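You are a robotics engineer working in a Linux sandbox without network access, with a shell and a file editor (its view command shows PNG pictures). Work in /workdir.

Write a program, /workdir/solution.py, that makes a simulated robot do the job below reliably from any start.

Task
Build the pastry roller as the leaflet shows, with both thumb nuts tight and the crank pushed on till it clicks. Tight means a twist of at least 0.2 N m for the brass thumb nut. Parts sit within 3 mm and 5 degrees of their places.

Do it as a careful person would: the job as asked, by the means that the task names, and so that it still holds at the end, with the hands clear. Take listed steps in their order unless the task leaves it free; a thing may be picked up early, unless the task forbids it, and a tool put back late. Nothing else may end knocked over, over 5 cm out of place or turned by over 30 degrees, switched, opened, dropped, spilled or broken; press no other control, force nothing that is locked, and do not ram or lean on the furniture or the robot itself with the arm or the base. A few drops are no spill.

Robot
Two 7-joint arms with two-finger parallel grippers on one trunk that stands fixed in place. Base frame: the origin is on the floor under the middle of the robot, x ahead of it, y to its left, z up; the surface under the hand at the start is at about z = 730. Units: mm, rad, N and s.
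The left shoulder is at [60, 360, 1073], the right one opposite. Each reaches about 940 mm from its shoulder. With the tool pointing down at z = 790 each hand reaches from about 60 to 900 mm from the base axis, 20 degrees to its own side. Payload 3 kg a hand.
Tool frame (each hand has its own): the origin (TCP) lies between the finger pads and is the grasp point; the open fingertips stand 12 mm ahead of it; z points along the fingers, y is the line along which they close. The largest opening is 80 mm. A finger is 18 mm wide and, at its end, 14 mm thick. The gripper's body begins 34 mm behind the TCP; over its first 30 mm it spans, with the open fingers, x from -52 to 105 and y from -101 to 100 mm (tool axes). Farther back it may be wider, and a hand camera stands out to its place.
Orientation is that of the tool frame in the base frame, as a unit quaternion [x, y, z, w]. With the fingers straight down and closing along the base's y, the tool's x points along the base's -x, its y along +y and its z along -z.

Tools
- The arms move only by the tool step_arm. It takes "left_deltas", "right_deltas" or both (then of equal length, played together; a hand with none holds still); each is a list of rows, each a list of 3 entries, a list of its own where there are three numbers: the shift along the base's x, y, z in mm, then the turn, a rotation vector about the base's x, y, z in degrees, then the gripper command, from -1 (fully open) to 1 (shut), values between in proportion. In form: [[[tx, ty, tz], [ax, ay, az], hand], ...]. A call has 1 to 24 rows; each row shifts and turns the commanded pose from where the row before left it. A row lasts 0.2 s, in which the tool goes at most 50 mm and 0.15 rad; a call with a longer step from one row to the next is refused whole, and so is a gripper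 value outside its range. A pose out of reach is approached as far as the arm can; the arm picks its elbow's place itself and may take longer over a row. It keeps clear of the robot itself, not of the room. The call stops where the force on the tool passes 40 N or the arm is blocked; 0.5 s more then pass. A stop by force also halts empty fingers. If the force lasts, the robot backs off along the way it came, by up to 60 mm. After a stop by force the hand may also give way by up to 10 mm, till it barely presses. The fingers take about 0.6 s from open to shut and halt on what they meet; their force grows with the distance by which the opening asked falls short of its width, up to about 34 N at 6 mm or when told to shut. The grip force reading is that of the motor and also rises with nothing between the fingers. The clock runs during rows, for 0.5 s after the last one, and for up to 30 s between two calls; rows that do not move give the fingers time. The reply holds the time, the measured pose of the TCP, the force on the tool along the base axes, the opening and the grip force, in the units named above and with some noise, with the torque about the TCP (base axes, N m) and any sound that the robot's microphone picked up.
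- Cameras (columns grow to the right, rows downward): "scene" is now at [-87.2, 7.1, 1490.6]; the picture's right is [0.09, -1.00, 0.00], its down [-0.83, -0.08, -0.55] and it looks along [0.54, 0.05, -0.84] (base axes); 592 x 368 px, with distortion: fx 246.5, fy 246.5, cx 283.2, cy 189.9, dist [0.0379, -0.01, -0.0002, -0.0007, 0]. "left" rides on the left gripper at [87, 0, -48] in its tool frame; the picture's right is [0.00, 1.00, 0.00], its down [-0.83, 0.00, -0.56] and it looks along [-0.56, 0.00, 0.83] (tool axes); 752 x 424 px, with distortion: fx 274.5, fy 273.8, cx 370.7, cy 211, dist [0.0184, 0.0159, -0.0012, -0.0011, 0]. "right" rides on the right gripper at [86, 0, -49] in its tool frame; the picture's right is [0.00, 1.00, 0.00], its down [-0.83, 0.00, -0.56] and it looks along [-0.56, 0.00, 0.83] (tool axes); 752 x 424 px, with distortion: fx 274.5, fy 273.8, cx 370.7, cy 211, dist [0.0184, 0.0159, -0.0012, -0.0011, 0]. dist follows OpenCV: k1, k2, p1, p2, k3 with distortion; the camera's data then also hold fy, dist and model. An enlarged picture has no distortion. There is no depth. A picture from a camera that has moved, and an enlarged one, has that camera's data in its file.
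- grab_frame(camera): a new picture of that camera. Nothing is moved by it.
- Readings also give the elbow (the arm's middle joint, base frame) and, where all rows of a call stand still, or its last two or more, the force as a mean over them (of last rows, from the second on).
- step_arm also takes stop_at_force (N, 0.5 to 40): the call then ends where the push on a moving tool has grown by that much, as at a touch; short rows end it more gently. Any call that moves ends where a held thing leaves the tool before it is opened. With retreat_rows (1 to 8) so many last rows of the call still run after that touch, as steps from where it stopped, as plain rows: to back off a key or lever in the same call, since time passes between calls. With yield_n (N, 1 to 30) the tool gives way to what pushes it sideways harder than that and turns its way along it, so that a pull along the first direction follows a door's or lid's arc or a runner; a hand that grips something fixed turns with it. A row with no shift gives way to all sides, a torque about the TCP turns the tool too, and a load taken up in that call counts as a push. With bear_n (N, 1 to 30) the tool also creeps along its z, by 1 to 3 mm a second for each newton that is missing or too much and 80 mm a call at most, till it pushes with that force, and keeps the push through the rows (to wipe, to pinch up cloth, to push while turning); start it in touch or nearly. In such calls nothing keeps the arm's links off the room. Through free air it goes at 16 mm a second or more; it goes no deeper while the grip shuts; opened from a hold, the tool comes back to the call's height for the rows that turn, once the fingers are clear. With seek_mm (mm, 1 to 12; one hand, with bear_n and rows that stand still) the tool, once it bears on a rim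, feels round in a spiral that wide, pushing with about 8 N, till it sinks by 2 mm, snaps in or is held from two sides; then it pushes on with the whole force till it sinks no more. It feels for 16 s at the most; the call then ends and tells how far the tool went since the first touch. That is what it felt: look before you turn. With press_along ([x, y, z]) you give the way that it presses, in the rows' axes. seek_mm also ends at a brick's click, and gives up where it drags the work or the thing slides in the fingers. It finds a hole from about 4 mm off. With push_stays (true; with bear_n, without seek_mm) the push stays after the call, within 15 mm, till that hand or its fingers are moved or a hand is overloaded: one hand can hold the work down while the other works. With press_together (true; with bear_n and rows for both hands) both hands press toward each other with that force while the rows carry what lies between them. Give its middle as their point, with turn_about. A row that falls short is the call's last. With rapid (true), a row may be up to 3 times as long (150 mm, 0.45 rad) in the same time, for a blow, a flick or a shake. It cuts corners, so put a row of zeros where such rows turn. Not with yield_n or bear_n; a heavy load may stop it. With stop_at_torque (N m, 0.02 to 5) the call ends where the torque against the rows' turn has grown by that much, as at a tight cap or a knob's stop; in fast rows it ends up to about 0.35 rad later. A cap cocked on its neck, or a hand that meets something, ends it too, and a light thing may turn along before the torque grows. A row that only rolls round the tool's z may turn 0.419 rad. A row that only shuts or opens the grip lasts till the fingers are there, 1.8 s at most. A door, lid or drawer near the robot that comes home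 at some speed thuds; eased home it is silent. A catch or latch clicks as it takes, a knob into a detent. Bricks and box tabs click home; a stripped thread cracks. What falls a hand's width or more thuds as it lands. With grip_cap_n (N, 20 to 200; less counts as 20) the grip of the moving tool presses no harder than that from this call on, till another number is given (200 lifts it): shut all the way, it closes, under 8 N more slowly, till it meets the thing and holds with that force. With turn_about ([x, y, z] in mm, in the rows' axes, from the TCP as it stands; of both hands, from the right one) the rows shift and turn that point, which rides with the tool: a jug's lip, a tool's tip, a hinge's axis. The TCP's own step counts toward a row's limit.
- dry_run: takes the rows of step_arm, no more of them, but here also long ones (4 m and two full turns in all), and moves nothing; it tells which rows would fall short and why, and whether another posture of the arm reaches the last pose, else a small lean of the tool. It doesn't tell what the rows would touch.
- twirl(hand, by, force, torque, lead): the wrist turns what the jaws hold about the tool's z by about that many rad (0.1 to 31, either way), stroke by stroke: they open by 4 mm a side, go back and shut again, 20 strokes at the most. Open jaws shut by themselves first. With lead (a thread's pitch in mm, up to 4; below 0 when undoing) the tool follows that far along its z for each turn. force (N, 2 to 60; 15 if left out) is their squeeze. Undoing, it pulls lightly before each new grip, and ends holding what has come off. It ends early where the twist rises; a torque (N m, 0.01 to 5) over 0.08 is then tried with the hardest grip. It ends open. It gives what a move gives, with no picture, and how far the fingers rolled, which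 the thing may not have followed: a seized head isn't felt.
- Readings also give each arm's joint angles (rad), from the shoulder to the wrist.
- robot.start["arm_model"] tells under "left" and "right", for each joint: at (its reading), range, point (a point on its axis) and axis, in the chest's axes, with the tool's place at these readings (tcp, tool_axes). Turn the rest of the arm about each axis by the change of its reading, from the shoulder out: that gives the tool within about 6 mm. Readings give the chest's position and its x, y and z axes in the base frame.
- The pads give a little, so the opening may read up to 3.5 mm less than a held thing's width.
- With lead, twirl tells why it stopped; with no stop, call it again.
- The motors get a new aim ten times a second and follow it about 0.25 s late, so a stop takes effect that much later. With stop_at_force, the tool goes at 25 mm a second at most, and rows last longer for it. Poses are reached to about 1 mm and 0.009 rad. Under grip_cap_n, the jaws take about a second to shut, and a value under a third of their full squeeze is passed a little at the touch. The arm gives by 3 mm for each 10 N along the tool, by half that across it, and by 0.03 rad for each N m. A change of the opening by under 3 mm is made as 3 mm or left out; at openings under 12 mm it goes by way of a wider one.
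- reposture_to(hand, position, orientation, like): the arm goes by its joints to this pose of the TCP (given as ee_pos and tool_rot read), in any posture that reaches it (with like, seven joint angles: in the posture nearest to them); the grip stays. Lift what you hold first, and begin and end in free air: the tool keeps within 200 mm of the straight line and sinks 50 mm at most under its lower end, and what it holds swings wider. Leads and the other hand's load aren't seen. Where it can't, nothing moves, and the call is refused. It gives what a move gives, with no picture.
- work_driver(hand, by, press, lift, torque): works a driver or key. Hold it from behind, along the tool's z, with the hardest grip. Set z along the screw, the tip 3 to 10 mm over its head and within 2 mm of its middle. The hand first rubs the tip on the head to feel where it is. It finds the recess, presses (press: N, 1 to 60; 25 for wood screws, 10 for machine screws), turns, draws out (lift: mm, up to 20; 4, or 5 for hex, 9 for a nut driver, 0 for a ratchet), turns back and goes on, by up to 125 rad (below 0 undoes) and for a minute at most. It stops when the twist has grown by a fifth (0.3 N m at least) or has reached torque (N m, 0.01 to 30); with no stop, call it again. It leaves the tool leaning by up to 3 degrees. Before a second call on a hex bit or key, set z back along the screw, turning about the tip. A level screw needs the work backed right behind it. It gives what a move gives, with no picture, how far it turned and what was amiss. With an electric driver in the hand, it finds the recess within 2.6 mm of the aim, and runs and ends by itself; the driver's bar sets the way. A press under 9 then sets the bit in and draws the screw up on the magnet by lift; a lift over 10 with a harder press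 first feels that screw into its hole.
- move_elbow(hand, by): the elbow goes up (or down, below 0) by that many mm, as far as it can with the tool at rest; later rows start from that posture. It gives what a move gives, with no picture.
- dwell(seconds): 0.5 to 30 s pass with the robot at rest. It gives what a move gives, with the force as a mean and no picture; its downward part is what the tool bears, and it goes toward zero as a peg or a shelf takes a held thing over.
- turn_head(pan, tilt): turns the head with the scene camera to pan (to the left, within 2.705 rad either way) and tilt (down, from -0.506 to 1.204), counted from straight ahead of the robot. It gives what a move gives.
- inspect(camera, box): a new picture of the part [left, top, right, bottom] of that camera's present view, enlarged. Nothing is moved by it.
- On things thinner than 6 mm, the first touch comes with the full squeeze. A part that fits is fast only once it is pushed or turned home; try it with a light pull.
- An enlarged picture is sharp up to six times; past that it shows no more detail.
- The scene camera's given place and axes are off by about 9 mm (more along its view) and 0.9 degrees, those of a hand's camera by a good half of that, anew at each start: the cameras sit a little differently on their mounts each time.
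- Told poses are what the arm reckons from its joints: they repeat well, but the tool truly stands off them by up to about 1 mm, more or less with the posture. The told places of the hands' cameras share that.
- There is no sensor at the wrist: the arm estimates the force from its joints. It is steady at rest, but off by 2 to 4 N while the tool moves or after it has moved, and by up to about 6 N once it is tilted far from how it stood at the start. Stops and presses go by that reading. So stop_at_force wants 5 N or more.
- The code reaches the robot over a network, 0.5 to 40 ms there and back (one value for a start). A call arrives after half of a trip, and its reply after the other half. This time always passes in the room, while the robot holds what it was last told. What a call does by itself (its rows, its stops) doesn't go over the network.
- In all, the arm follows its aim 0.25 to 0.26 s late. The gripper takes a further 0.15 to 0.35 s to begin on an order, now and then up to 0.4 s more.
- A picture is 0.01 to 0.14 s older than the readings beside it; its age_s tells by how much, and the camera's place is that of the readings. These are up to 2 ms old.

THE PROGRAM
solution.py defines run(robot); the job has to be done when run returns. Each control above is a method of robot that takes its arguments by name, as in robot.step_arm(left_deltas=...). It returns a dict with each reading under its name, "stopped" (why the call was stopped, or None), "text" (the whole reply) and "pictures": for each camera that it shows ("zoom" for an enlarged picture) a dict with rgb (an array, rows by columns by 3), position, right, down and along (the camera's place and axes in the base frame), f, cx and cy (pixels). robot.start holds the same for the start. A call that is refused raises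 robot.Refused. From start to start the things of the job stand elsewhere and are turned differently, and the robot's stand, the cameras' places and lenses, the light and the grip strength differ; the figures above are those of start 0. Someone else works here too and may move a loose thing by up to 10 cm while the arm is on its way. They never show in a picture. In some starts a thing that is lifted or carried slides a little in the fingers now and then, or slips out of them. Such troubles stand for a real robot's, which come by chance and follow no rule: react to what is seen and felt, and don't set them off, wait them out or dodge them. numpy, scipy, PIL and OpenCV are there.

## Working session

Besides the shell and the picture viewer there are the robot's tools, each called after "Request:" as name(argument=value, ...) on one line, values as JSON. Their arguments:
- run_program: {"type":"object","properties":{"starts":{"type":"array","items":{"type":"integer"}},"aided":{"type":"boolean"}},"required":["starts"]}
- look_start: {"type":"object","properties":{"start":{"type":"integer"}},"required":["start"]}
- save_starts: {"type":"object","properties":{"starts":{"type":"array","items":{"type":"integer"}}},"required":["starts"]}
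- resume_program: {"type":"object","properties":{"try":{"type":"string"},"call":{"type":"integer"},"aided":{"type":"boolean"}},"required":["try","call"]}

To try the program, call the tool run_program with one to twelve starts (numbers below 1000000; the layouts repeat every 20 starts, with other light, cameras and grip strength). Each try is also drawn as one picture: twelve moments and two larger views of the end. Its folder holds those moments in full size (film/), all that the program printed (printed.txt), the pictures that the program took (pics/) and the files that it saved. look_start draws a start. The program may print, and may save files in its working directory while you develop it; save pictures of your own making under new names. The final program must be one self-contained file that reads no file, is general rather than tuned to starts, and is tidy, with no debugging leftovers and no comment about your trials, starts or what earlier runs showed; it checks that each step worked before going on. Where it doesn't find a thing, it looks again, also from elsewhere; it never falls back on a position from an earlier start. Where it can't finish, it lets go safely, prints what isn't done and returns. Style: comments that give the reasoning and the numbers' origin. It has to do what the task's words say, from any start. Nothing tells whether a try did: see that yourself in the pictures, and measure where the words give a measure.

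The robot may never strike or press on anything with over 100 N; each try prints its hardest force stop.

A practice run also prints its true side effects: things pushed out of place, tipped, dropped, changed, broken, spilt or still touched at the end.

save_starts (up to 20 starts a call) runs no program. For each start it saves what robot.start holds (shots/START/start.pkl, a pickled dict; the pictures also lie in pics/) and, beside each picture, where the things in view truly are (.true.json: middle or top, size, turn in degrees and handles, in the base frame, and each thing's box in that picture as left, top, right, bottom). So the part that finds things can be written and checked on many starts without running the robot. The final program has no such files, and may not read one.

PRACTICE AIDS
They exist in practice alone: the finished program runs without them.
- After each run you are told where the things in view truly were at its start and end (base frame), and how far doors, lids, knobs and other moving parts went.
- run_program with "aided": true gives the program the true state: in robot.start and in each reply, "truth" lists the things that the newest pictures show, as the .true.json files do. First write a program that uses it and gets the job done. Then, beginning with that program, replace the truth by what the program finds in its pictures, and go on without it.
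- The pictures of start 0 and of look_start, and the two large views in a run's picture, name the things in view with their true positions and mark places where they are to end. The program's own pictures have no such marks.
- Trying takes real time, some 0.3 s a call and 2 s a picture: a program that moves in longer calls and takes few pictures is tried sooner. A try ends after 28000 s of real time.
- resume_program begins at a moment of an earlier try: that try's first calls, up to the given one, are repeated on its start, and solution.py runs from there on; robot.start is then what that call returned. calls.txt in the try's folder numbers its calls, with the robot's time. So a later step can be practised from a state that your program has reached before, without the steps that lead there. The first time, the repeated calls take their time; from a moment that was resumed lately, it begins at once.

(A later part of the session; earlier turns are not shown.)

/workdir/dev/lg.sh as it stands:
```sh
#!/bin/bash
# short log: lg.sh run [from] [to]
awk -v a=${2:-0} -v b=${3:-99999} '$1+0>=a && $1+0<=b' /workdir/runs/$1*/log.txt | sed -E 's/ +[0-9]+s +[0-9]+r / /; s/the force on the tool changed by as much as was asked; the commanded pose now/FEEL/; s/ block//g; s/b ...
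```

Request:
run_program(starts=[61,62,63,65,66,67,71,73,74,75])

```text
start 61: the program ran to its end; ended at 1807 s after 919 calls; force stops 1, the hardest at 40 N; side effects: none; picture: runs/027_start61/film.png
truly, at the start (base frame, mm): bronze seat block middle [500.0, -149.0, 752.0], turned -96.0 degrees; bronze seat block middle [362.0, -189.0, 752.0], turned -126.0 degrees; white spacer block middle [467.0, -425.0, 757.0], turned -168.0 degrees; white spacer block middle [387.0, -35.0, 759.0], turned 154.0 degrees; black cover block middle [344.0, -113.0, 751.0], turned 58.0 degrees; black cover block middle [654.0, -369.0, 751.0], turned -48.0 degrees; wooden roller middle [611.0, 262.0, 758.0], turned 180.0 degrees; steel drive roller middle [521.0, 251.0, 758.0], turned 180.0 degrees; red top plate middle [388.0, 246.0, 750.0], turned 137.0 degrees; brass thumb nut middle [534.0, -398.0, 748.0], turned -144.0 degrees; brass thumb nut middle [386.0, -244.0, 748.0], turned -1.0 degrees; roller crank middle [421.0, -341.0, 749.0], turned 0.0 degrees; roller base middle [525.0, 7.0, 806.0], turned -90.0 degrees; green prep board middle [495.0, -13.0, 737.0], turned -90.0 degrees; roller leaflet middle [791.0, 63.0, 863.0], turned -92.0 degrees
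truly, at the end (base frame, mm): bronze seat block middle [525.0, -63.0, 768.0], turned -90.0 degrees; bronze seat block middle [525.0, 76.0, 768.0], turned 90.0 degrees; white spacer block middle [525.0, -63.0, 803.0], turned 90.0 degrees; white spacer block middle [525.0, 77.0, 803.0], turned 90.0 degrees; black cover block middle [525.0, 77.0, 836.0], turned 90.0 degrees; black cover block middle [525.0, -63.0, 836.0], turned -90.0 degrees; wooden roller middle [525.0, 6.0, 782.0], turned 180.0 degrees; steel drive roller middle [525.0, -3.0, 823.0], turned 180.0 degrees; red top plate middle [525.0, 7.0, 861.0], turned 90.0 degrees; brass thumb nut middle [545.0, -63.0, 865.0], turned -93.0 degrees; brass thumb nut middle [505.0, 77.0, 865.0], turned -76.0 degrees; roller crank middle [536.0, -112.0, 783.0], turned 134.0 degrees
HOLDING False
Trying again: stopped in row 1 (right hand): the force on the tool passed its limit at 40 N (the readings are from after the stop); the commanded pose is now the measured one.
Trying again: the crank isn't seen in its place.
Trying again: no crank was found.
Trying again: no crank was found.
Trying again: no crank was found.
Trying again: no crank was found.
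Trying again: no crank was found.
Trying again: the crank isn't seen clearly where it was.
Trying again: no crank was found.
Trying again: no crank was found.
Trying again: no crank was found.
Trying again: no crank was found.
Trying again: no crank was found.
Trying again: no crank was found.
Trying again: no crank was found.
Not done: crank.

start 62: the program ran to its end; ended at 2032 s after 964 calls; force stops 0; side effects: none; picture: runs/027_start62/film.png
truly, at the start (base frame, mm): bronze seat block middle [637.0, -223.0, 752.0], turned -79.0 degrees; white spacer block middle [597.0, -370.0, 759.0], turned -73.0 degrees; white spacer block middle [372.0, -54.0, 759.0], turned -67.0 degrees; black cover block middle [494.0, -136.0, 751.0], turned 122.0 degrees; black cover block middle [489.0, -452.0, 743.0], turned -151.0 degrees; wooden roller middle [611.0, 262.0, 758.0], turned 180.0 degrees; steel drive roller middle [521.0, 251.0, 758.0], turned 180.0 degrees; red top plate middle [388.0, 304.0, 750.0], turned -127.0 degrees; brass thumb nut middle [601.0, -125.0, 748.0], turned 128.0 degrees; brass thumb nut middle [396.0, -134.0, 748.0], turned -29.0 degrees; roller crank middle [421.0, -341.0, 749.0], turned 0.0 degrees; roller leaflet middle [805.0, 45.0, 863.0], turned -88.0 degrees; roller base middle [525.0, 7.0, 806.0], turned -90.0 degrees; green prep board middle [495.0, -13.0, 737.0], turned -90.0 degrees
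truly, at the end (base frame, mm): bronze seat block middle [525.0, -64.0, 768.0], turned 90.0 degrees; bronze seat block middle [525.0, 77.0, 768.0], turned -89.0 degrees; white spacer block middle [526.0, -63.0, 803.0], turned 90.0 degrees; white spacer block middle [525.0, 77.0, 803.0], turned -90.0 degrees; black cover block middle [525.0, 77.0, 836.0], turned -90.0 degrees; black cover block middle [525.0, -64.0, 836.0], turned 90.0 degrees; wooden roller middle [526.0, 7.0, 782.0], turned -180.0 degrees; steel drive roller middle [525.0, -3.0, 823.0], turned -180.0 degrees; red top plate middle [525.0, 8.0, 861.0], turned -90.0 degrees; brass thumb nut middle [545.0, -63.0, 865.0], turned 132.0 degrees; brass thumb nut middle [505.0, 77.0, 865.0], turned -48.0 degrees; roller crank middle [524.0, -116.0, 783.0], turned 64.0 degrees
HOLDING False
Trying again: the thumb nut doesn't lie as it did.
Trying again: the crank isn't seen in its place.
Trying again: no crank was found.
Trying again: the crank isn't seen clearly where it was.
Trying again: no crank was found.
Trying again: the crank isn't seen clearly where it was.
Trying again: no crank was found.
Trying again: the crank isn't seen clearly where it was.
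Trying again: no crank was found.
Trying again: the crank isn't seen clearly where it was.
Trying again: no crank was found.
Trying again: the crank isn't seen clearly where it was.
Trying again: no crank was found.
Trying again: no crank was found.
Trying again: no crank was found.
Not done: crank.

start 63: the program ran to its end; ended at 1777 s after 931 calls; force stops 0; side effects: none; picture: runs/027_start63/film.png
truly, at the start (base frame, mm): bronze seat block middle [381.0, 33.0, 752.0], turned -176.0 degrees; bronze seat block middle [562.0, -100.0, 752.0], turned -61.0 degrees; white spacer block middle [375.0, 135.0, 759.0], turned 5.0 degrees; white spacer block middle [273.0, -34.0, 757.0], turned 66.0 degrees; black cover block middle [495.0, -98.0, 751.0], turned -178.0 degrees; black cover block middle [294.0, -95.0, 751.0], turned 95.0 degrees; wooden roller middle [561.0, 312.0, 758.0], turned 180.0 degrees; steel drive roller middle [471.0, 301.0, 758.0], turned 180.0 degrees; red top plate middle [317.0, 294.0, 750.0], turned -81.0 degrees; brass thumb nut middle [603.0, -257.0, 748.0], turned 124.0 degrees; brass thumb nut middle [575.0, -316.0, 748.0], turned 131.0 degrees; roller crank middle [371.0, -291.0, 749.0], turned 0.0 degrees; roller base middle [475.0, 57.0, 806.0], turned -90.0 degrees; green prep board middle [445.0, 37.0, 737.0], turned -90.0 degrees; roller leaflet middle [766.0, -3.0, 863.0], turned -93.0 degrees
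truly, at the end (base frame, mm): bronze seat block middle [475.0, -14.0, 768.0], turned 90.0 degrees; bronze seat block middle [475.0, 126.0, 768.0], turned -90.0 degrees; white spacer block middle [475.0, 127.0, 803.0], turned 90.0 degrees; white spacer block middle [475.0, -14.0, 803.0], turned 90.0 degrees; black cover block middle [475.0, 127.0, 836.0], turned 90.0 degrees; black cover block middle [475.0, -13.0, 836.0], turned -90.0 degrees; wooden roller middle [475.0, 56.0, 782.0], turned 180.0 degrees; steel drive roller middle [476.0, 47.0, 823.0], turned 180.0 degrees; red top plate middle [476.0, 56.0, 861.0], turned -90.0 degrees; brass thumb nut middle [495.0, -13.0, 865.0], turned 76.0 degrees; brass thumb nut middle [455.0, 127.0, 865.0], turned -106.0 degrees; roller crank middle [476.0, -65.0, 791.0], turned 88.0 degrees
HOLDING False
Trying again: the crank isn't seen in its place.
Trying again: the crank isn't seen in its place.
Trying again: no crank was found.
Trying again: no crank was found.
Trying again: no crank was found.
Trying again: no crank was found.
Trying again: no crank was found.
Trying again: the crank isn't seen in its place.
Trying again: no crank was found.
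Trying again: no crank was found.
Trying again: no crank was found.
Trying again: the crank isn't seen clearly where it was.
Not done: crank.

start 65: the program ran to its end; ended at 2370 s after 1727 calls; force stops 0; side effects: none; picture: runs/027_start65/film.png
truly, at the start (base frame, mm): bronze seat block middle [443.0, 18.0, 752.0], turned 179.0 degrees; bronze seat block middle [372.0, -116.0, 752.0], turned 40.0 degrees; white spacer block middle [654.0, -293.0, 759.0], turned -127.0 degrees; white spacer block middle [627.0, -111.0, 759.0], turned 142.0 degrees; black cover block middle [337.0, 69.0, 751.0], turned 132.0 degrees; black cover block middle [598.0, -377.0, 749.0], turned 25.0 degrees; wooden roller middle [611.0, 312.0, 758.0], turned 180.0 degrees; steel drive roller middle [521.0, 301.0, 758.0], turned 180.0 degrees; red top plate middle [340.0, 235.0, 750.0], turned 103.0 degrees; brass thumb nut middle [513.0, -407.0, 740.0], turned -39.0 degrees; brass thumb nut middle [357.0, -245.0, 748.0], turned -85.0 degrees; roller crank middle [421.0, -291.0, 749.0], turned 0.0 degrees; roller base middle [525.0, 57.0, 806.0], turned -90.0 degrees; green prep board middle [495.0, 37.0, 737.0], turned -90.0 degrees; roller leaflet middle [806.0, 46.0, 863.0], turned -94.0 degrees
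truly, at the end (base frame, mm): bronze seat block middle [525.0, 127.0, 768.0], turned -90.0 degrees; bronze seat block middle [525.0, -13.0, 768.0], turned -90.0 degrees; white spacer block middle [526.0, -14.0, 803.0], turned -90.0 degrees; white spacer block middle [525.0, 127.0, 803.0], turned 90.0 degrees; black cover block middle [526.0, -14.0, 836.0], turned 90.0 degrees; black cover block middle [525.0, 127.0, 836.0], turned 90.0 degrees; wooden roller middle [526.0, 56.0, 782.0], turned -180.0 degrees; steel drive roller middle [526.0, 45.0, 823.0], turned -180.0 degrees; red top plate middle [525.0, 57.0, 861.0], turned 90.0 degrees; brass thumb nut middle [505.0, 127.0, 865.0], turned -16.0 degrees; brass thumb nut middle [545.0, -13.0, 865.0], turned 58.0 degrees; roller crank middle [526.0, -65.0, 797.0], turned 92.0 degrees
HOLDING True
Trying again: the left hand didn't get where it was sent.
Trying again: the right hand didn't get where it was sent.
Trying again: the right hand didn't get where it was sent.
Trying again: the left hand didn't get where it was sent.
Trying again: the right hand didn't get where it was sent.
Trying again: the left hand didn't get where it was sent.
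Trying again: the right hand didn't get where it was sent.
Trying again: the right hand didn't get where it was sent.
Trying again: the left hand didn't get where it was sent.
Trying again: the right hand didn't get where it was sent.
Trying again: the left hand didn't get where it was sent.
Trying again: the left hand didn't get where it was sent.
Trying again: the left hand didn't get where it was sent.
The pastry roller is built.

start 66: the program ran to its end; ended at 2179 s after 1164 calls; force stops 0; side effects: none; picture: runs/027_start66/film.png
truly, at the start (base frame, mm): bronze seat block middle [579.0, -314.0, 749.0], turned 91.0 degrees; bronze seat block middle [338.0, -93.0, 752.0], turned 6.0 degrees; white spacer block middle [573.0, -379.0, 757.0], turned -147.0 degrees; white spacer block middle [526.0, -209.0, 759.0], turned 15.0 degrees; black cover block middle [232.0, -64.0, 751.0], turned 124.0 degrees; black cover block middle [380.0, -412.0, 751.0], turned 119.0 degrees; wooden roller middle [511.0, 262.0, 758.0], turned 180.0 degrees; steel drive roller middle [421.0, 251.0, 758.0], turned 180.0 degrees; red top plate middle [279.0, 179.0, 750.0], turned -26.0 degrees; brass thumb nut middle [396.0, -137.0, 748.0], turned -61.0 degrees; brass thumb nut middle [503.0, -313.0, 748.0], turned 99.0 degrees; roller crank middle [321.0, -341.0, 749.0], turned 0.0 degrees; roller leaflet middle [716.0, 40.0, 863.0], turned -94.0 degrees; roller base middle [425.0, 7.0, 806.0], turned -90.0 degrees; green prep board middle [395.0, -13.0, 737.0], turned -90.0 degrees
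truly, at the end (base frame, mm): bronze seat block middle [424.0, 77.0, 768.0], turned 90.0 degrees; bronze seat block middle [425.0, -63.0, 768.0], turned -90.0 degrees; white spacer block middle [425.0, -63.0, 803.0], turned 90.0 degrees; white spacer block middle [424.0, 77.0, 803.0], turned -90.0 degrees; black cover block middle [425.0, -63.0, 836.0], turned 90.0 degrees; black cover block middle [424.0, 78.0, 836.0], turned 90.0 degrees; wooden roller middle [425.0, 6.0, 782.0], turned -180.0 degrees; steel drive roller middle [425.0, -3.0, 823.0], turned 0.0 degrees; red top plate middle [425.0, 7.0, 861.0], turned -90.0 degrees; brass thumb nut middle [445.0, -63.0, 865.0], turned -78.0 degrees; brass thumb nut middle [405.0, 77.0, 865.0], turned 74.0 degrees; roller crank middle [428.0, -113.0, 784.0], turned 78.0 degrees
HOLDING False
Trying again: the thumb nut has slipped out.
Trying again: the thumb nut doesn't lie as it did.
Trying again: the thumb nut has slipped out.
Trying again: the thumb nut has slipped out.
Trying again: the thumb nut has slipped out.
Trying again: the left camera can't get there.
Trying again: the crank isn't seen in its place.
Trying again: the crank isn't seen in its place.
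Trying again: no crank was found.
Trying again: no crank was found.
Trying again: no crank was found.
Trying again: no crank was found.
Trying again: no crank was found.
Trying again: no crank was found.
Trying again: no crank was found.
Trying again: no crank was found.
Trying again: no crank was found.
Trying again: no crank was found.
Not done: crank.

start 67: the program ran to its end; ended at 1521 s after 792 calls; force stops 0; side effects: none; picture: runs/027_start67/film.png
truly, at the start (base frame, mm): bronze seat block middle [517.0, -449.0, 752.0], turned 20.0 degrees; bronze seat block middle [392.0, -360.0, 752.0], turned -7.0 degrees; white spacer block middle [302.0, 25.0, 759.0], turned 54.0 degrees; white spacer block middle [429.0, -255.0, 759.0], turned -158.0 degrees; black cover block middle [518.0, -58.0, 751.0], turned 31.0 degrees; wooden roller middle [511.0, 212.0, 758.0], turned -180.0 degrees; steel drive roller middle [421.0, 201.0, 758.0], turned 180.0 degrees; red top plate middle [298.0, 164.0, 750.0], turned 46.0 degrees; brass thumb nut middle [320.0, -224.0, 748.0], turned 72.0 degrees; brass thumb nut middle [235.0, -183.0, 748.0], turned 42.0 degrees; roller crank middle [322.0, -391.0, 749.0], turned 0.0 degrees; roller base middle [425.0, -43.0, 806.0], turned -90.0 degrees; green prep board middle [395.0, -63.0, 737.0], turned -90.0 degrees; roller leaflet middle [729.0, -44.0, 863.0], turned -96.0 degrees
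truly, at the end (base frame, mm): bronze seat block middle [425.0, 27.0, 768.0], turned 90.0 degrees; bronze seat block middle [425.0, -113.0, 768.0], turned -90.0 degrees; white spacer block middle [425.0, 27.0, 803.0], turned 90.0 degrees; white spacer block middle [424.0, -113.0, 803.0], turned -90.0 degrees; black cover block middle [425.0, -113.0, 836.0], turned 91.0 degrees; black cover block middle [425.0, 27.0, 836.0], turned 90.0 degrees; wooden roller middle [425.0, -44.0, 782.0], turned 180.0 degrees; steel drive roller middle [425.0, -54.0, 823.0], turned -180.0 degrees; red top plate middle [425.0, -42.0, 861.0], turned 90.0 degrees; brass thumb nut middle [445.0, -113.0, 865.0], turned 60.0 degrees; brass thumb nut middle [405.0, 27.0, 865.0], turned 88.0 degrees; roller crank middle [444.0, -163.0, 757.0], turned -7.0 degrees
HOLDING True
Trying again: the right camera can't get there.
Trying again: the left camera can't get there.
Trying again: the left hand didn't get where it was sent.
Trying again: reposture_to was refused: it found no way there; nothing moved.
Trying again: the crank has slipped out.
Trying again: the crank isn't seen clearly where it was.
Trying again: no crank was found.
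Trying again: the crank doesn't lie as it did.
Trying again: no hand can get at the crank.
Trying again: no hand can get at the crank.
Trying again: no hand can get at the crank.
Trying again: no hand can get at the crank.
Trying again: no hand can get at the crank.
Trying again: no hand can get at the crank.
Trying again: no hand can get at the crank.
Not done: crank.

start 71: the program ran to its end; ended at 1455 s after 774 calls; force stops 0; side effects: none; picture: runs/027_start71/film.png
truly, at the start (base frame, mm): bronze seat block middle [736.0, -87.0, 752.0], turned -38.0 degrees; bronze seat block middle [722.0, -6.0, 752.0], turned 45.0 degrees; white spacer block middle [608.0, -401.0, 759.0], turned 87.0 degrees; white spacer block middle [497.0, -152.0, 759.0], turned 160.0 degrees; black cover block middle [424.0, -35.0, 749.0], turned 65.0 degrees; black cover block middle [608.0, -332.0, 751.0], turned -56.0 degrees; wooden roller middle [711.0, 262.0, 758.0], turned -180.0 degrees; steel drive roller middle [621.0, 251.0, 758.0], turned 180.0 degrees; red top plate middle [495.0, 329.0, 750.0], turned -112.0 degrees; brass thumb nut middle [435.0, -312.0, 748.0], turned 52.0 degrees; brass thumb nut middle [758.0, -362.0, 748.0], turned -20.0 degrees; roller crank middle [522.0, -341.0, 749.0], turned 0.0 degrees; roller base middle [625.0, 7.0, 806.0], turned -90.0 degrees; green prep board middle [595.0, -13.0, 737.0], turned -90.0 degrees
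truly, at the end (base frame, mm): bronze seat block middle [625.0, -63.0, 768.0], turned 90.0 degrees; bronze seat block middle [625.0, 77.0, 768.0], turned 90.0 degrees; white spacer block middle [625.0, 77.0, 803.0], turned 90.0 degrees; white spacer block middle [625.0, -64.0, 803.0], turned 90.0 degrees; black cover block middle [625.0, 77.0, 836.0], turned -90.0 degrees; black cover block middle [624.0, -63.0, 836.0], turned -90.0 degrees; wooden roller middle [626.0, 7.0, 782.0], turned 180.0 degrees; steel drive roller middle [625.0, -4.0, 823.0], turned 180.0 degrees; red top plate middle [625.0, 7.0, 861.0], turned -90.0 degrees; brass thumb nut middle [645.0, -63.0, 865.0], turned -124.0 degrees; brass thumb nut middle [496.0, -174.0, 748.0], turned 135.0 degrees; roller crank middle [522.0, -341.0, 749.0], turned 0.0 degrees
HOLDING True
Trying again: the thumb nut has slipped out.
Trying again: the thumb nut has slipped out.
Trying again: the thumb nut has slipped out.
Not done: left thumb nut, crank.

start 73: the program ran to its end; ended at 1660 s after 898 calls; force stops 0; side effects: none; picture: runs/027_start73/film.png
truly, at the start (base frame, mm): bronze seat block middle [476.0, -141.0, 752.0], turned 142.0 degrees; bronze seat block middle [595.0, -141.0, 752.0], turned 177.0 degrees; white spacer block middle [609.0, -15.0, 759.0], turned 173.0 degrees; white spacer block middle [386.0, -125.0, 759.0], turned 79.0 degrees; black cover block middle [659.0, -328.0, 751.0], turned 58.0 degrees; black cover block middle [659.0, -424.0, 749.0], turned -140.0 degrees; wooden roller middle [611.0, 262.0, 758.0], turned 180.0 degrees; steel drive roller middle [521.0, 251.0, 758.0], turned 180.0 degrees; red top plate middle [358.0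, 45.0, 750.0], turned 79.0 degrees; brass thumb nut middle [605.0, -247.0, 748.0], turned -167.0 degrees; brass thumb nut middle [501.0, -255.0, 748.0], turned 90.0 degrees; roller crank middle [421.0, -341.0, 749.0], turned 0.0 degrees; roller leaflet middle [811.0, 36.0, 863.0], turned -95.0 degrees; roller base middle [525.0, 7.0, 806.0], turned -90.0 degrees; green prep board middle [495.0, -13.0, 737.0], turned -90.0 degrees
truly, at the end (base frame, mm): bronze seat block middle [525.0, 76.0, 768.0], turned 90.0 degrees; bronze seat block middle [525.0, -64.0, 768.0], turned -90.0 degrees; white spacer block middle [526.0, -64.0, 803.0], turned 90.0 degrees; white spacer block middle [526.0, 76.0, 803.0], turned -90.0 degrees; black cover block middle [526.0, -63.0, 836.0], turned -90.0 degrees; black cover block middle [526.0, 77.0, 836.0], turned -90.0 degrees; wooden roller middle [525.0, 6.0, 782.0], turned 180.0 degrees; steel drive roller middle [526.0, -4.0, 823.0], turned -180.0 degrees; red top plate middle [525.0, 6.0, 861.0], turned 90.0 degrees; brass thumb nut middle [545.0, -63.0, 865.0], turned -119.0 degrees; brass thumb nut middle [505.0, 77.0, 865.0], turned 171.0 degrees; roller crank middle [525.0, -116.0, 791.0], turned 93.0 degrees
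HOLDING False
Trying again: the crank isn't seen in its place.
Trying again: no crank was found.
Trying again: no crank was found.
Trying again: no crank was found.
Trying again: no crank was found.
Trying again: no crank was found.
Trying again: no crank was found.
Trying again: no crank was found.
Trying again: no crank was found.
Trying again: no crank was found.
Trying again: no crank was found.
Trying again: no crank was found.
Trying again: no crank was found.
Trying again: the crank isn't seen clearly where it was.
Not done: crank.

start 74: the program ran to its end; ended at 1371 s after 688 calls; force stops 0; side effects: none; picture: runs/027_start74/film.png
truly, at the start (base frame, mm): bronze seat block middle [286.0, -130.0, 752.0], turned -54.0 degrees; bronze seat block middle [473.0, -205.0, 752.0], turned 14.0 degrees; white spacer block middle [452.0, -461.0, 759.0], turned -81.0 degrees; white spacer block middle [220.0, -195.0, 757.0], turned 119.0 degrees; black cover block middle [302.0, -284.0, 751.0], turned -151.0 degrees; black cover block middle [523.0, -154.0, 751.0], turned -28.0 degrees; wooden roller middle [511.0, 212.0, 758.0], turned -180.0 degrees; steel drive roller middle [421.0, 201.0, 758.0], turned 180.0 degrees; red top plate middle [269.0, 37.0, 750.0], turned 81.0 degrees; brass thumb nut middle [478.0, -386.0, 748.0], turned 46.0 degrees; brass thumb nut middle [415.0, -299.0, 748.0], turned -159.0 degrees; roller crank middle [322.0, -391.0, 749.0], turned 0.0 degrees; roller leaflet middle [686.0, -144.0, 863.0], turned -88.0 degrees; roller base middle [425.0, -43.0, 806.0], turned -90.0 degrees; green prep board middle [395.0, -63.0, 737.0], turned -90.0 degrees
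truly, at the end (base frame, mm): bronze seat block middle [425.0, -112.0, 768.0], turned -90.0 degrees; bronze seat block middle [424.0, 27.0, 768.0], turned 90.0 degrees; white spacer block middle [425.0, 27.0, 803.0], turned 90.0 degrees; white spacer block middle [425.0, -113.0, 803.0], turned 90.0 degrees; black cover block middle [425.0, -113.0, 836.0], turned -89.0 degrees; black cover block middle [425.0, 27.0, 836.0], turned -90.0 degrees; wooden roller middle [425.0, -43.0, 782.0], turned -180.0 degrees; steel drive roller middle [425.0, -53.0, 823.0], turned 180.0 degrees; red top plate middle [425.0, -43.0, 861.0], turned 91.0 degrees; brass thumb nut middle [405.0, 27.0, 865.0], turned 84.0 degrees; brass thumb nut middle [445.0, -113.0, 865.0], turned 94.0 degrees; roller crank middle [451.0, -172.0, 749.0], turned 138.0 degrees
HOLDING False
Trying again: the crank isn't seen in its place.
Trying again: the crank isn't seen in its place.
Trying again: the crank isn't seen in its place.
Trying again: no hand can get at the crank.
Trying again: no hand can get at the crank.
Trying again: no hand can get at the crank.
Trying again: no hand can get at the crank.
Trying again: no hand can get at the crank.
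Trying again: no hand can get at the crank.
Trying again: no hand can get at the crank.
Trying again: no hand can get at the crank.
Trying again: no hand can get at the crank.
Not done: crank.

start 75: the program ran to its end; ended at 1927 s after 1007 calls; force stops 0; side effects: none; picture: runs/027_start75/film.png
truly, at the start (base frame, mm): bronze seat block middle [627.0, 86.0, 752.0], turned 50.0 degrees; bronze seat block middle [369.0, -483.0, 744.0], turned 68.0 degrees; white spacer block middle [428.0, 23.0, 759.0], turned -22.0 degrees; white spacer block middle [625.0, -249.0, 759.0], turned -63.0 degrees; black cover block middle [352.0, -56.0, 751.0], turned 27.0 degrees; black cover block middle [568.0, -255.0, 751.0], turned 168.0 degrees; wooden roller middle [611.0, 212.0, 758.0], turned 180.0 degrees; steel drive roller middle [521.0, 201.0, 758.0], turned 180.0 degrees; red top plate middle [403.0, 160.0, 750.0], turned 46.0 degrees; brass thumb nut middle [559.0, -400.0, 748.0], turned -105.0 degrees; brass thumb nut middle [432.0, -83.0, 748.0], turned 145.0 degrees; roller crank middle [421.0, -391.0, 749.0], turned 0.0 degrees; roller base middle [525.0, -43.0, 806.0], turned -90.0 degrees; green prep board middle [495.0, -63.0, 737.0], turned -90.0 degrees; roller leaflet middle [818.0, -62.0, 863.0], turned -98.0 degrees
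truly, at the end (base frame, mm): bronze seat block middle [525.0, 27.0, 768.0], turned 90.0 degrees; bronze seat block middle [525.0, -113.0, 768.0], turned -90.0 degrees; white spacer block middle [525.0, 27.0, 803.0], turned -90.0 degrees; white spacer block middle [525.0, -113.0, 803.0], turned 90.0 degrees; black cover block middle [526.0, 27.0, 836.0], turned 90.0 degrees; black cover block middle [525.0, -113.0, 836.0], turned 90.0 degrees; wooden roller middle [525.0, -43.0, 782.0], turned 180.0 degrees; steel drive roller middle [525.0, -53.0, 823.0], turned 180.0 degrees; red top plate middle [525.0, -43.0, 861.0], turned 90.0 degrees; brass thumb nut middle [545.0, -113.0, 865.0], turned 126.0 degrees; brass thumb nut middle [505.0, 27.0, 865.0], turned 79.0 degrees; roller crank middle [518.0, -164.0, 783.0], turned 102.0 degrees
HOLDING False
Trying again: the black cover block has slipped out.
Trying again: the crank isn't seen in its place.
Trying again: the crank isn't seen clearly where it was.
Trying again: no crank was found.
Trying again: no crank was found.
Trying again: no crank was found.
Trying again: no crank was found.
Trying again: no crank was found.
Trying again: no crank was found.
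Trying again: no crank was found.
Trying again: no crank was found.
Trying again: no crank was found.
Trying again: no crank was found.
Trying again: no crank was found.
Trying again: no crank was found.
Not done: crank.
```

```bash
cd /workdir; grep -l CRASH runs/027*/log.txt; for r in 027_start65 027_start67; do echo "#### $r"; n=$(grep "ckpt crank" runs/$r/log.txt | head -1 | awk '{print $1}'); bash dev/lg.sh $r $n | grep -v ckpt | awk '/slide_in/{f=1} f' | head -75 | awk '!/press/ || NR%2==0 || NR>34'; done
```

```text
#### 027_start65
 436 slide_in True miss [0.8 0.6 0.4] F [1.8 -4.1 -1.7]
 442 press left [523.5 157.5 833.1] [0.5 0.7 -0.8] [-0.3 -1. -1.6]
 444 press left [523.5 157.7 833.1] [0.5 0.6 -0.7] [0.1 -1.4 -1.2]
 446 press left [523.6 155.6 833.] [-0.1 0.2 -1.4] [0.2 -1.5 -1.4]
 448 press left [523.3 153.6 832.8] [0. 0.3 -1.1] [-0.1 -1.6 -1.3]
 450 press left [524.4 153.1 833.2] [0.1 2.3 -1.8] [0.2 -2.2 -0.9]
 452 press left [524.4 153. 833.5] [-0.2 4.2 -1.5] [0.6 -3.9 0.]
 454 press right [524.8 -37.8 829.4] [-0.1 4.1 -1.6] [1.3 -5.5 0.1]
 456 press left [524.1 152.8 832.6] [0.6 7.6 -1.2] [0.8 -6.8 0.3]
 458 press left [524.5 152.8 832.8] [0.4 8. -1.3] [1. -8.5 0.4]
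 460 press right [525.2 -38.1 829.6] [0.2 10.1 -1.6] [0.7 -10.9 0.6]
 462 press right [525.3 -37.9 829.5] [0.2 11.9 -1.6] [0.3 -12.7 0.7]
 464 press right [525.5 -37.7 829.5] [0.1 11.8 -2.4] [0.5 -12.4 0.7]
 466 press right [525.8 -37. 829.4] [-0.7 14. -2.5] [1.3 -14.5 0.4]
 468 press right [525.8 -36.4 829.3] [-0.8 16.4 -2.6] [-0.3 -15.6 0.8]
 470 press right [525.8 -35.6 829.3] [-0.4 16.4 -2.7] [0.6 -16.9 0.8]
 472 press right [526. -35.1 829.3] [-0.5 16.6 -2.6] [-0.8 -17.4 -0.5]
 474 press right [526.1 -34.8 829.] [-0.4 18.5 -2.5] [0.5 -17. 0.3]
 475 press right [526.1 -34.5 829.] [-0.5 18.6 -2.7] [0. -20.4 -0.7]
 476 press left [525.8 151.5 833.3] [-0.8 21.1 -2.2] [0.1 -20.3 -0.7]
 477 press right [526.1 -34.5 829.] [-0.7 20.9 -2.6] [0.1 -20.6 -0.6]
 478 press right [526.1 -34.4 829.] [-0.7 20.9 -2.5] [-0.5 -23. -0.2]
 479 press left [525.8 151.5 833.4] [-0.6 21.2 -2.5] [-0.5 -22.9 -0.3]
 480 press left [526.1 151.3 832.5] [-0.5 24.3 -2.] [-0.3 -23. -0.6]
 481 press right [526.1 -34.4 829.1] [-0.4 24.3 -2.] [-1.2 -25.5 0.3]
 482 press left [525.5 151.5 832.7] [0. 26.4 -2.] [-1.1 -25.5 0.1]
 483 press left [525.8 151.5 833.] [-0.8 24.4 -2.1] [-1.2 -25.5 0.4]
 484 press right [526.2 -34.4 829.1] [-0.5 24.6 -2.1] [-0.6 -23.2 -0.3]
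 485 press left [525.2 151.6 832.8] [0.1 21.9 -2.5] [-1.2 -23.8 0.8]
 486 press right [526.2 -34.4 829.1] [0. 21.6 -2.2] [0.3 -20.6 -0.8]
 487 press left [525.6 151.6 832.9] [-0.3 19.5 -2.2] [0.1 -20.5 -0.7]
 488 press right [526.1 -34.5 829.1] [0. 19.5 -2.2] [0.7 -18. -0.9]
 489 press left [525.6 151.6 833.1] [0. 17.2 -2.5] [0.8 -18. -0.8]
 490 press right [525.9 -34.6 829.1] [0. 17. -2.3] [1.1 -13.6 0.1]
 491 press left [524.8 151.5 833.2] [0.1 12.8 -2.1] [1.1 -13.2 -0.1]
 492 press right [525.7 -34.6 829.1] [-0.1 12.8 -2.3] [0.6 -10.5 -1.2]
 493 press left [524.4 151.5 833.4] [0.3 10.6 -2.2] [0.4 -10.7 -0.9]
 494 press left [524.6 151.6 832.5] [0.3 8.8 -2.4] [0.4 -10.3 -0.8]
 495 press right [525.7 -34.5 829.3] [0.1 8.9 -2.1] [0.6 -8.4 -0.2]
 496 press left [523.7 151.7 832.7] [0.3 6.9 -2.5] [0.7 -8.3 -0.3]
 496 !! TROUBLE in press the left hand didn't get where it was sent
 497 !! TROUBLE in click_on the left hand didn't get where it was sent
 509 laid [463. -220.9 749.]
 509 plan crank [463. -220.9 749.] right w 22 lean 15 cost 2.1 -> crank
 514 locate crank [464.6 -226.3 749.3] tilt 0 edges 0.60 [512, 514]
 514 plan crank [464.6 -226.3 749.3] right w 22 lean 15 cost 2.0 -> crank
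 522 taken w 21.3 look edges 0.63
 527 load [0.2 -0.4 0.2] [-0.4 -0.3 0.2] edges 0.60 fits 1 w 21.3
 528 base [0.2 0.2 -0.1] [0.1 0.1 -0.1] edges 0.54
 531 load [-0.2 -0.4 -0.7] [0.1 0. 0.2] edges 0.63 fits 1 w 21.3
 531 slide_in True miss [1.7 0.6 0.1] F [-0.3 -1.8 1.]
 537 press left [523.7 157.8 832.7] [1.2 1.4 -1.5] [-1.1 0.9 0.4]
 538 press right [522.2 -39.3 829.1] [1. 1.1 -1.5] [-0.8 -0.6 1.4]
 539 press left [524.7 157.2 832.7] [1.3 1.6 -1.1] [-0.9 -0.5 1.5]
 540 press left [524.8 157.1 832.7] [1.1 1.4 -1.2] [-0.8 -0.6 1.4]
 541 press left [524.8 155.9 832.9] [1.3 1.3 -1.9] [-0.8 -0.6 1.5]
 542 press left [524.6 154.9 832.7] [1.1 0.9 -1.4] [-0.8 -0.6 1.4]
 543 press left [524.6 154. 832.8] [0.8 1.5 -1.3] [-0.9 -0.6 1.4]
 544 press left [524.3 153. 832.7] [0.3 0.8 -1.7] [-0.8 -0.5 1.4]
#### 027_start67
 499 slide_in True miss [3.6 0.5 0.2] F [-1.6 -0.9 -1.5]
 505 press left [423.4 59. 832.] [0.9 1.2 0.9] [-2.3 0.8 -1.7]
 507 press left [423.2 57.5 831.8] [1.6 1.8 0.1] [-1.9 0.6 -0.9]
 509 press left [423.8 56.7 832.] [1.9 2.3 -0.3] [-3.2 -0.3 -2.4]
 511 press right [425.6 -139.7 829.8] [1.6 2.5 -0.3] [-2.7 -0.6 -0.9]
 513 press left [424.1 54.7 831.9] [1.7 1.6 -0.2] [-2.8 -0.4 -1.]
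 515 press left [423.7 53.1 831.9] [1.1 1. 0.] [-2.9 -0.6 -1.1]
 517 press left [423.3 52. 832.] [1.3 2.8 -0.2] [-2.7 -0.5 -1.]
 519 press left [423.6 51.7 832.1] [1.4 6.2 0.4] [-3.1 -2.1 -1.3]
 521 press right [426.4 -138.9 829.8] [1.5 6.3 0.4] [-3.4 -5. -0.9]
 523 press right [426.5 -138.9 829.7] [2. 8.5 -0.4] [-3.2 -7.8 -0.6]
 525 press right [426.1 -138.8 829.9] [1. 10.5 0.3] [-2.1 -10.4 -2.3]
 527 press left [423.9 51.7 831.9] [0.9 12.6 0.5] [-2.3 -10.6 -2.2]
 529 press right [426.4 -138.8 829.8] [1.2 16.3 0.4] [-3. -12.4 -0.9]
 531 press left [424. 51.6 831.5] [1.1 18.3 0.7] [-2.3 -14.6 -1.2]
 533 press left [424.2 51.6 831.3] [1.1 19.9 0.6] [-3. -18.2 -1.6]
 535 press right [426.5 -138.2 829.8] [0.6 21.5 0.6] [-2.9 -17.7 -1.6]
 537 press left [424.5 51.6 830.7] [1.1 24.4 0.7] [-2.7 -19.6 -0.5]
 538 press right [426.4 -137.4 829.7] [1.8 23.7 1.] [-2.5 -20.3 -1.9]
 539 press right [426.5 -136.5 829.4] [1.6 23.7 1.] [-3.8 -21.4 0.3]
 540 press right [426.6 -136. 829.5] [1.7 23.7 1.] [-3.7 -21.4 -1.8]
 541 press right [426.7 -135.1 829.3] [1.8 23.8 0.9] [-3. -22.3 -0.4]
 542 press left [424.7 51.4 831.1] [2.4 27. 1.6] [-2.2 -20.6 -1.7]
 543 press right [426.5 -134.9 829.5] [2.5 27.2 1.7] [-3. -25.3 -1.5]
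 544 press left [424.7 51.4 831.1] [2.3 27.1 1.6] [-2.9 -25.2 -1.8]
 545 press left [425.5 51.4 831.4] [1.9 31.1 1.5] [-2.9 -25.6 -1.3]
 546 press left [425.1 51.4 831.] [2.3 27.2 1.2] [-2.7 -25.2 -1.7]
 547 press right [426.4 -135. 829.5] [2.2 27.1 1.3] [-2.2 -21.7 -1.7]
 548 press left [424.8 51.4 831.1] [2. 23.2 0.3] [-2.8 -21.4 -1.3]
 549 press right [426.4 -135.1 829.4] [1.2 22.9 1.] [-3.1 -19.1 0.1]
 550 press left [424.3 51.4 831.8] [0.4 20.8 1.] [-1.2 -17.2 -2.]
 551 press left [423.8 51.5 831.5] [0.8 17.8 0.6] [-1.9 -17.2 -2.1]
 552 press right [425.9 -135.3 829.7] [0.9 17.5 0.5] [-1.7 -14.8 -2.4]
 553 press left [424. 51.6 831.4] [0.9 16.3 0.5] [-1.9 -14.7 -2.2]
 554 press right [426. -135.4 829.8] [0.9 15.9 0.5] [-2.7 -12.3 -2.3]
 555 press left [424.2 51.6 831.3] [1.9 12.6 0.7] [-2.5 -12. -2.1]
 556 press right [426. -135.4 829.6] [1.9 12.5 0.7] [-2.3 -8.2 -0.4]
 557 press left [424. 51.6 831.3] [1.7 8. 1.1] [-2. -5.2 -3.1]
 558 press left [423.8 51.6 831.2] [1.7 6. 0.7] [-2.4 -5.1 -2.3]
 559 press right [425.9 -135.5 829.8] [1.7 5.8 0.5] [-0.7 -3.5 -2.7]
 559 !! TROUBLE in press the left hand didn't get where it was sent
 560 !! TROUBLE in click_on the left hand didn't get where it was sent
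 571 * step_arm right stopped in row 11 (right hand): FEEL [471.6 -327.3 756.1] [-2.5 0.5 0.6] 
 573 laid [469.8 -320.5 749.]
 573 plan crank [469.8 -320.5 749.] right w 22 lean 15 cost 2.0 -> crank
 578 locate crank [470.8 -325.1 749.] tilt 0 edges 0.52 [576, 578]
 578 plan crank [470.8 -325.1 749.] right w 22 lean 15 cost 2.1 -> crank
 586 taken w 21.2 look edges 0.62
 589 * REFUSED right [-1.6, 0.5, 1.8, 2.79, -1.3, 0.28, -0.24] [-0.98, 0.09, 1.17, 2.76, -1.33, -0.13, -0.1]
 589 !! TROUBLE in seat reposture_to was refused: it found no way there; nothing moved
 597 laid [469.5 -320.4 749.]
 597 plan crank [469.5 -320.4 749.] right w 22 lean 15 cost 2.0 -> crank
 602 locate crank [471.1 -321.8 749.1] tilt 0 edges 0.50 [600, 602]
 602 plan crank [471.1 -321.8 749.1] right w 22 lean 15 cost 2.0 -> crank
 610 taken w 21.2 look edges 0.62
 612 * SLIP reposture_to right crank from [477.3 -338.8 898.5] at [433.5 -176.2 926.9] w 0.0
 612 !! TROUBLE in seat the crank has slipped out
 635 base [0.4 0.2 -0.3] [-0.1 0. -0.3] edges 0.58
 635 survey crank [423 -128 765] tilt 18
```

```bash
cd /workdir && for r in 027_start71; do echo "#### $r"; n=$(grep "ckpt thumb" runs/$r/log.txt | head -1 | awk '{print $1}'); bash dev/lg.sh $r $n | grep -v ckpt | grep -v -E "twirl|locate|sought| base " | cut -c1-150 | head -70; done; grep -h -E "SLIP|passed its" runs/027_start6[16]/log.txt runs/027_start75/log.txt | cut -c1-190
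```

```text
#### 027_start71
 324 plan thumb nut [757.8 -363.5 748.5] right w 25.5 lean 0 cost 1.2 -> right thumb nut
 332 plan thumb nut [757.6 -363.3 747.9] right w 25.5 lean 0 cost 1.2 -> right thumb nut
 341 taken w 24.8 look edges 0.77
 343 * SLIP reposture_to right thumb nut from [756.9 -362.8 902.9] at [743. -278.9 905.2] w 0.0
 343 !! TROUBLE in seat the thumb nut has slipped out
 389 survey crank [495 -309 748]; thumb [436 -313 748]; thumb [757 -343 748] tilt 180
 389 plan thumb nut [435.6 -313. 748.2] right w 25.5 lean 0 cost 1.2 -> right thumb nut
 396 plan thumb nut [434.9 -313.3 747.7] right w 25.5 lean 0 cost 1.2 -> right thumb nut
 406 taken w 24.8 look edges 0.78
 407 * SLIP reposture_to right thumb nut from [435. -312.9 802.3] at [439.4 -313.5 850.2] w 0.0
 407 !! TROUBLE in seat the thumb nut has slipped out
 431 survey thumb [440 -313 747]; thumb [757 -343 748] tilt 180; crank [495 -310 750]
 431 plan thumb nut [440.2 -313.2 747.4] right w 25.5 lean 0 cost 1.2 -> right thumb nut
 438 plan thumb nut [440.1 -313.2 748.4] right w 25.5 lean 0 cost 1.1 -> right thumb nut
 448 taken w 25.2 look edges 0.73
 452 load [-1.4 -0.6 1.7] [-0.1 0.6 0.] edges 0.72 fits 1 w 25.2
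 455 * step_arm right stopped in row 23 (right hand): FEEL [644.2 -63. 882.8] [0.6 -0.1 0.3] 
 456 load [-0.3 -0.4 0.3] [-0.4 0.7 0.] edges 0.72 fits 1 w 25.2
 456 slide_in True miss [7. 0.4 0.5] F [0.6 -0.1 0.3]
 475 plan thumb nut [757. -343.3 747.6] right w 25.5 lean 0 cost 2.3 -> ASIDE
 482 plan thumb nut [757.1 -342.5 747.9] right w 25.5 lean 0 cost 2.3 -> ASIDE
 489 taken w 24.4 look edges 0.61
 494 * step_arm right stopped in row 11 (right hand): FEEL [495.2 -173.1 758.4] [-1.3 -0.2 -1.3] 
 496 laid [495.2 -173.1 748.]
 496 plan thumb nut [495.2 -173.1 748.] right w 25.5 lean 0 cost 2.0 -> ASIDE
 502 plan thumb nut [495. -174.2 748.1] left w 25.5 lean 0 cost 2.2 -> ASIDE
 513 taken w 25.2 look edges 0.60
 520 laid [495.1 -173.4 748.]
 520 plan thumb nut [495.1 -173.4 748.] right w 25.5 lean 0 cost 2.0 -> ASIDE
 530 plan thumb nut [494.2 -173.8 747.8] right w 25.5 lean 0 cost 2.1 -> ASIDE
 540 taken w 25.2 look edges 0.58
 544 * step_arm right stopped in row 11 (right hand): FEEL [495.2 -173.2 757.1] [-0.3 0.6 -0.7] 
 546 laid [495.2 -173.2 748.]
 546 plan thumb nut [495.2 -173.2 748.] left w 25.5 lean 0 cost 2.2 -> ASIDE
 556 plan thumb nut [494.6 -172.2 748.4] right w 25.5 lean 0 cost 2.0 -> ASIDE
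 567 taken w 24.4 look edges 0.59
 573 * step_arm right stopped in row 11 (right hand): FEEL [495.1 -173.1 756.8] [-0.5 0.2 -1.5] 
 575 laid [495.1 -173.1 748.]
 575 plan thumb nut [495.1 -173.1 748.] right w 25.5 lean 0 cost 2.0 -> ASIDE
 581 plan thumb nut [495.5 -173.9 748.] left w 25.5 lean 0 cost 2.2 -> ASIDE
 592 taken w 24.8 look edges 0.61
 599 laid [495.4 -173.2 748.]
 599 plan thumb nut [495.4 -173.2 748.] right w 25.5 lean 0 cost 2.0 -> ASIDE
 609 plan thumb nut [494.6 -173.7 747.8] right w 25.5 lean 0 cost 2.1 -> ASIDE
 619 taken w 24.8 look edges 0.58
 621 * SLIP reposture_to right thumb nut from [494.8 -172. 901.] at [494.6 -173.6 919.6] w 0.0
 621 !! TROUBLE in lay_down the thumb nut has slipped out
 668 survey crank [495 -309 748]; thumb [494 -176 748] tilt 180
 668 plan thumb nut [494.2 -176.4 748.] right w 25.5 lean 0 cost 2.0 -> ASIDE
 675 plan thumb nut [493.2 -175.9 748.1] right w 25.5 lean 0 cost 2.0 -> ASIDE
 685 taken w 25.2 look edges 0.59
 691 * step_arm right stopped in row 11 (right hand): FEEL [495.7 -173.4 756.4] [0.8 -0.9 -0.3] 
 693 laid [495.7 -173.4 748.]
 693 plan thumb nut [495.7 -173.4 748.] left w 25.5 lean 0 cost 2.2 -> ASIDE
 703 plan thumb nut [496.6 -171.9 748.5] left w 25.5 lean 0 cost 2.2 -> ASIDE
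 712 taken w 24.8 look edges 0.59
 717 * step_arm left stopped in row 11 (left hand): FEEL l [495.4 -173.3 757.6] [-0.1 1.2 -0.6] 
 719 laid [495.4 -173.3 748.]
 719 plan thumb nut [495.4 -173.3 748.] right w 25.5 lean 0 cost 2.0 -> ASIDE
 729 plan thumb nut [494.3 -173.8 747.6] left w 25.5 lean 0 cost 2.3 -> ASIDE
 740 taken w 24.8 look edges 0.58
 742 * step_arm left stopped in row 11 (left hand): FEEL l [495.2 -173.3 756.2] [-0.1 2.1 0.8] 
 744 laid [495.2 -173.3 748.]
 744 plan thumb nut [495.2 -173.3 748.] right w 25.5 lean 0 cost 2.0 -> ASIDE
 754 plan thumb nut [496.2 -174.8 747.9] left w 25.5 lean 0 cost 2.2 -> ASIDE
 765 taken w 24.4 look edges 0.58
 769 * step_arm left stopped in row 11 (left hand): FEEL l [495.1 -173. 755.6] [-1.5 1.9 1.] 
 771 laid [495.1 -173. 748.]
 774 end
 118   185s   293r    * step_arm right stopped in row 1 (right hand): the force on the tool passed its limit at 40 N (the readings are from after the  [ 500.  -146.9  761.6] [-0.7  0.2 -2. ]
 120   187s   296r !! TROUBLE in take stopped in row 1 (right hand): the force on the tool passed its limit at 40 N (the readings are from after the stop); the commanded pose is now the meas
 337   551s   896r    * SLIP reposture_to right thumb nut from [ 503.2 -312.5  801.9] at [ 503.3 -312.4  801.8] w 0.0
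 433   701s  1083r    * SLIP reposture_to left thumb nut from [ 352.6 -218.3  802.9] at [ 353.3 -219.4  895.9] w 0.0
 537  1025s  1812r    * SLIP step_arm right thumb nut from [ 523.4 -297.3  755.3] at [ 541.4 -283.2  794.4] w 0.0
 603  1136s  1943r    * SLIP step_arm right thumb nut from [ 446.1 -199.6  757. ] at [ 445.8 -199.8  786.1] w 0.0
 276   460s   675r    * SLIP reposture_to right black cover block from [ 569.3 -253.9  805.4] at [ 569.9 -253.8  905.8] w 0.0
```

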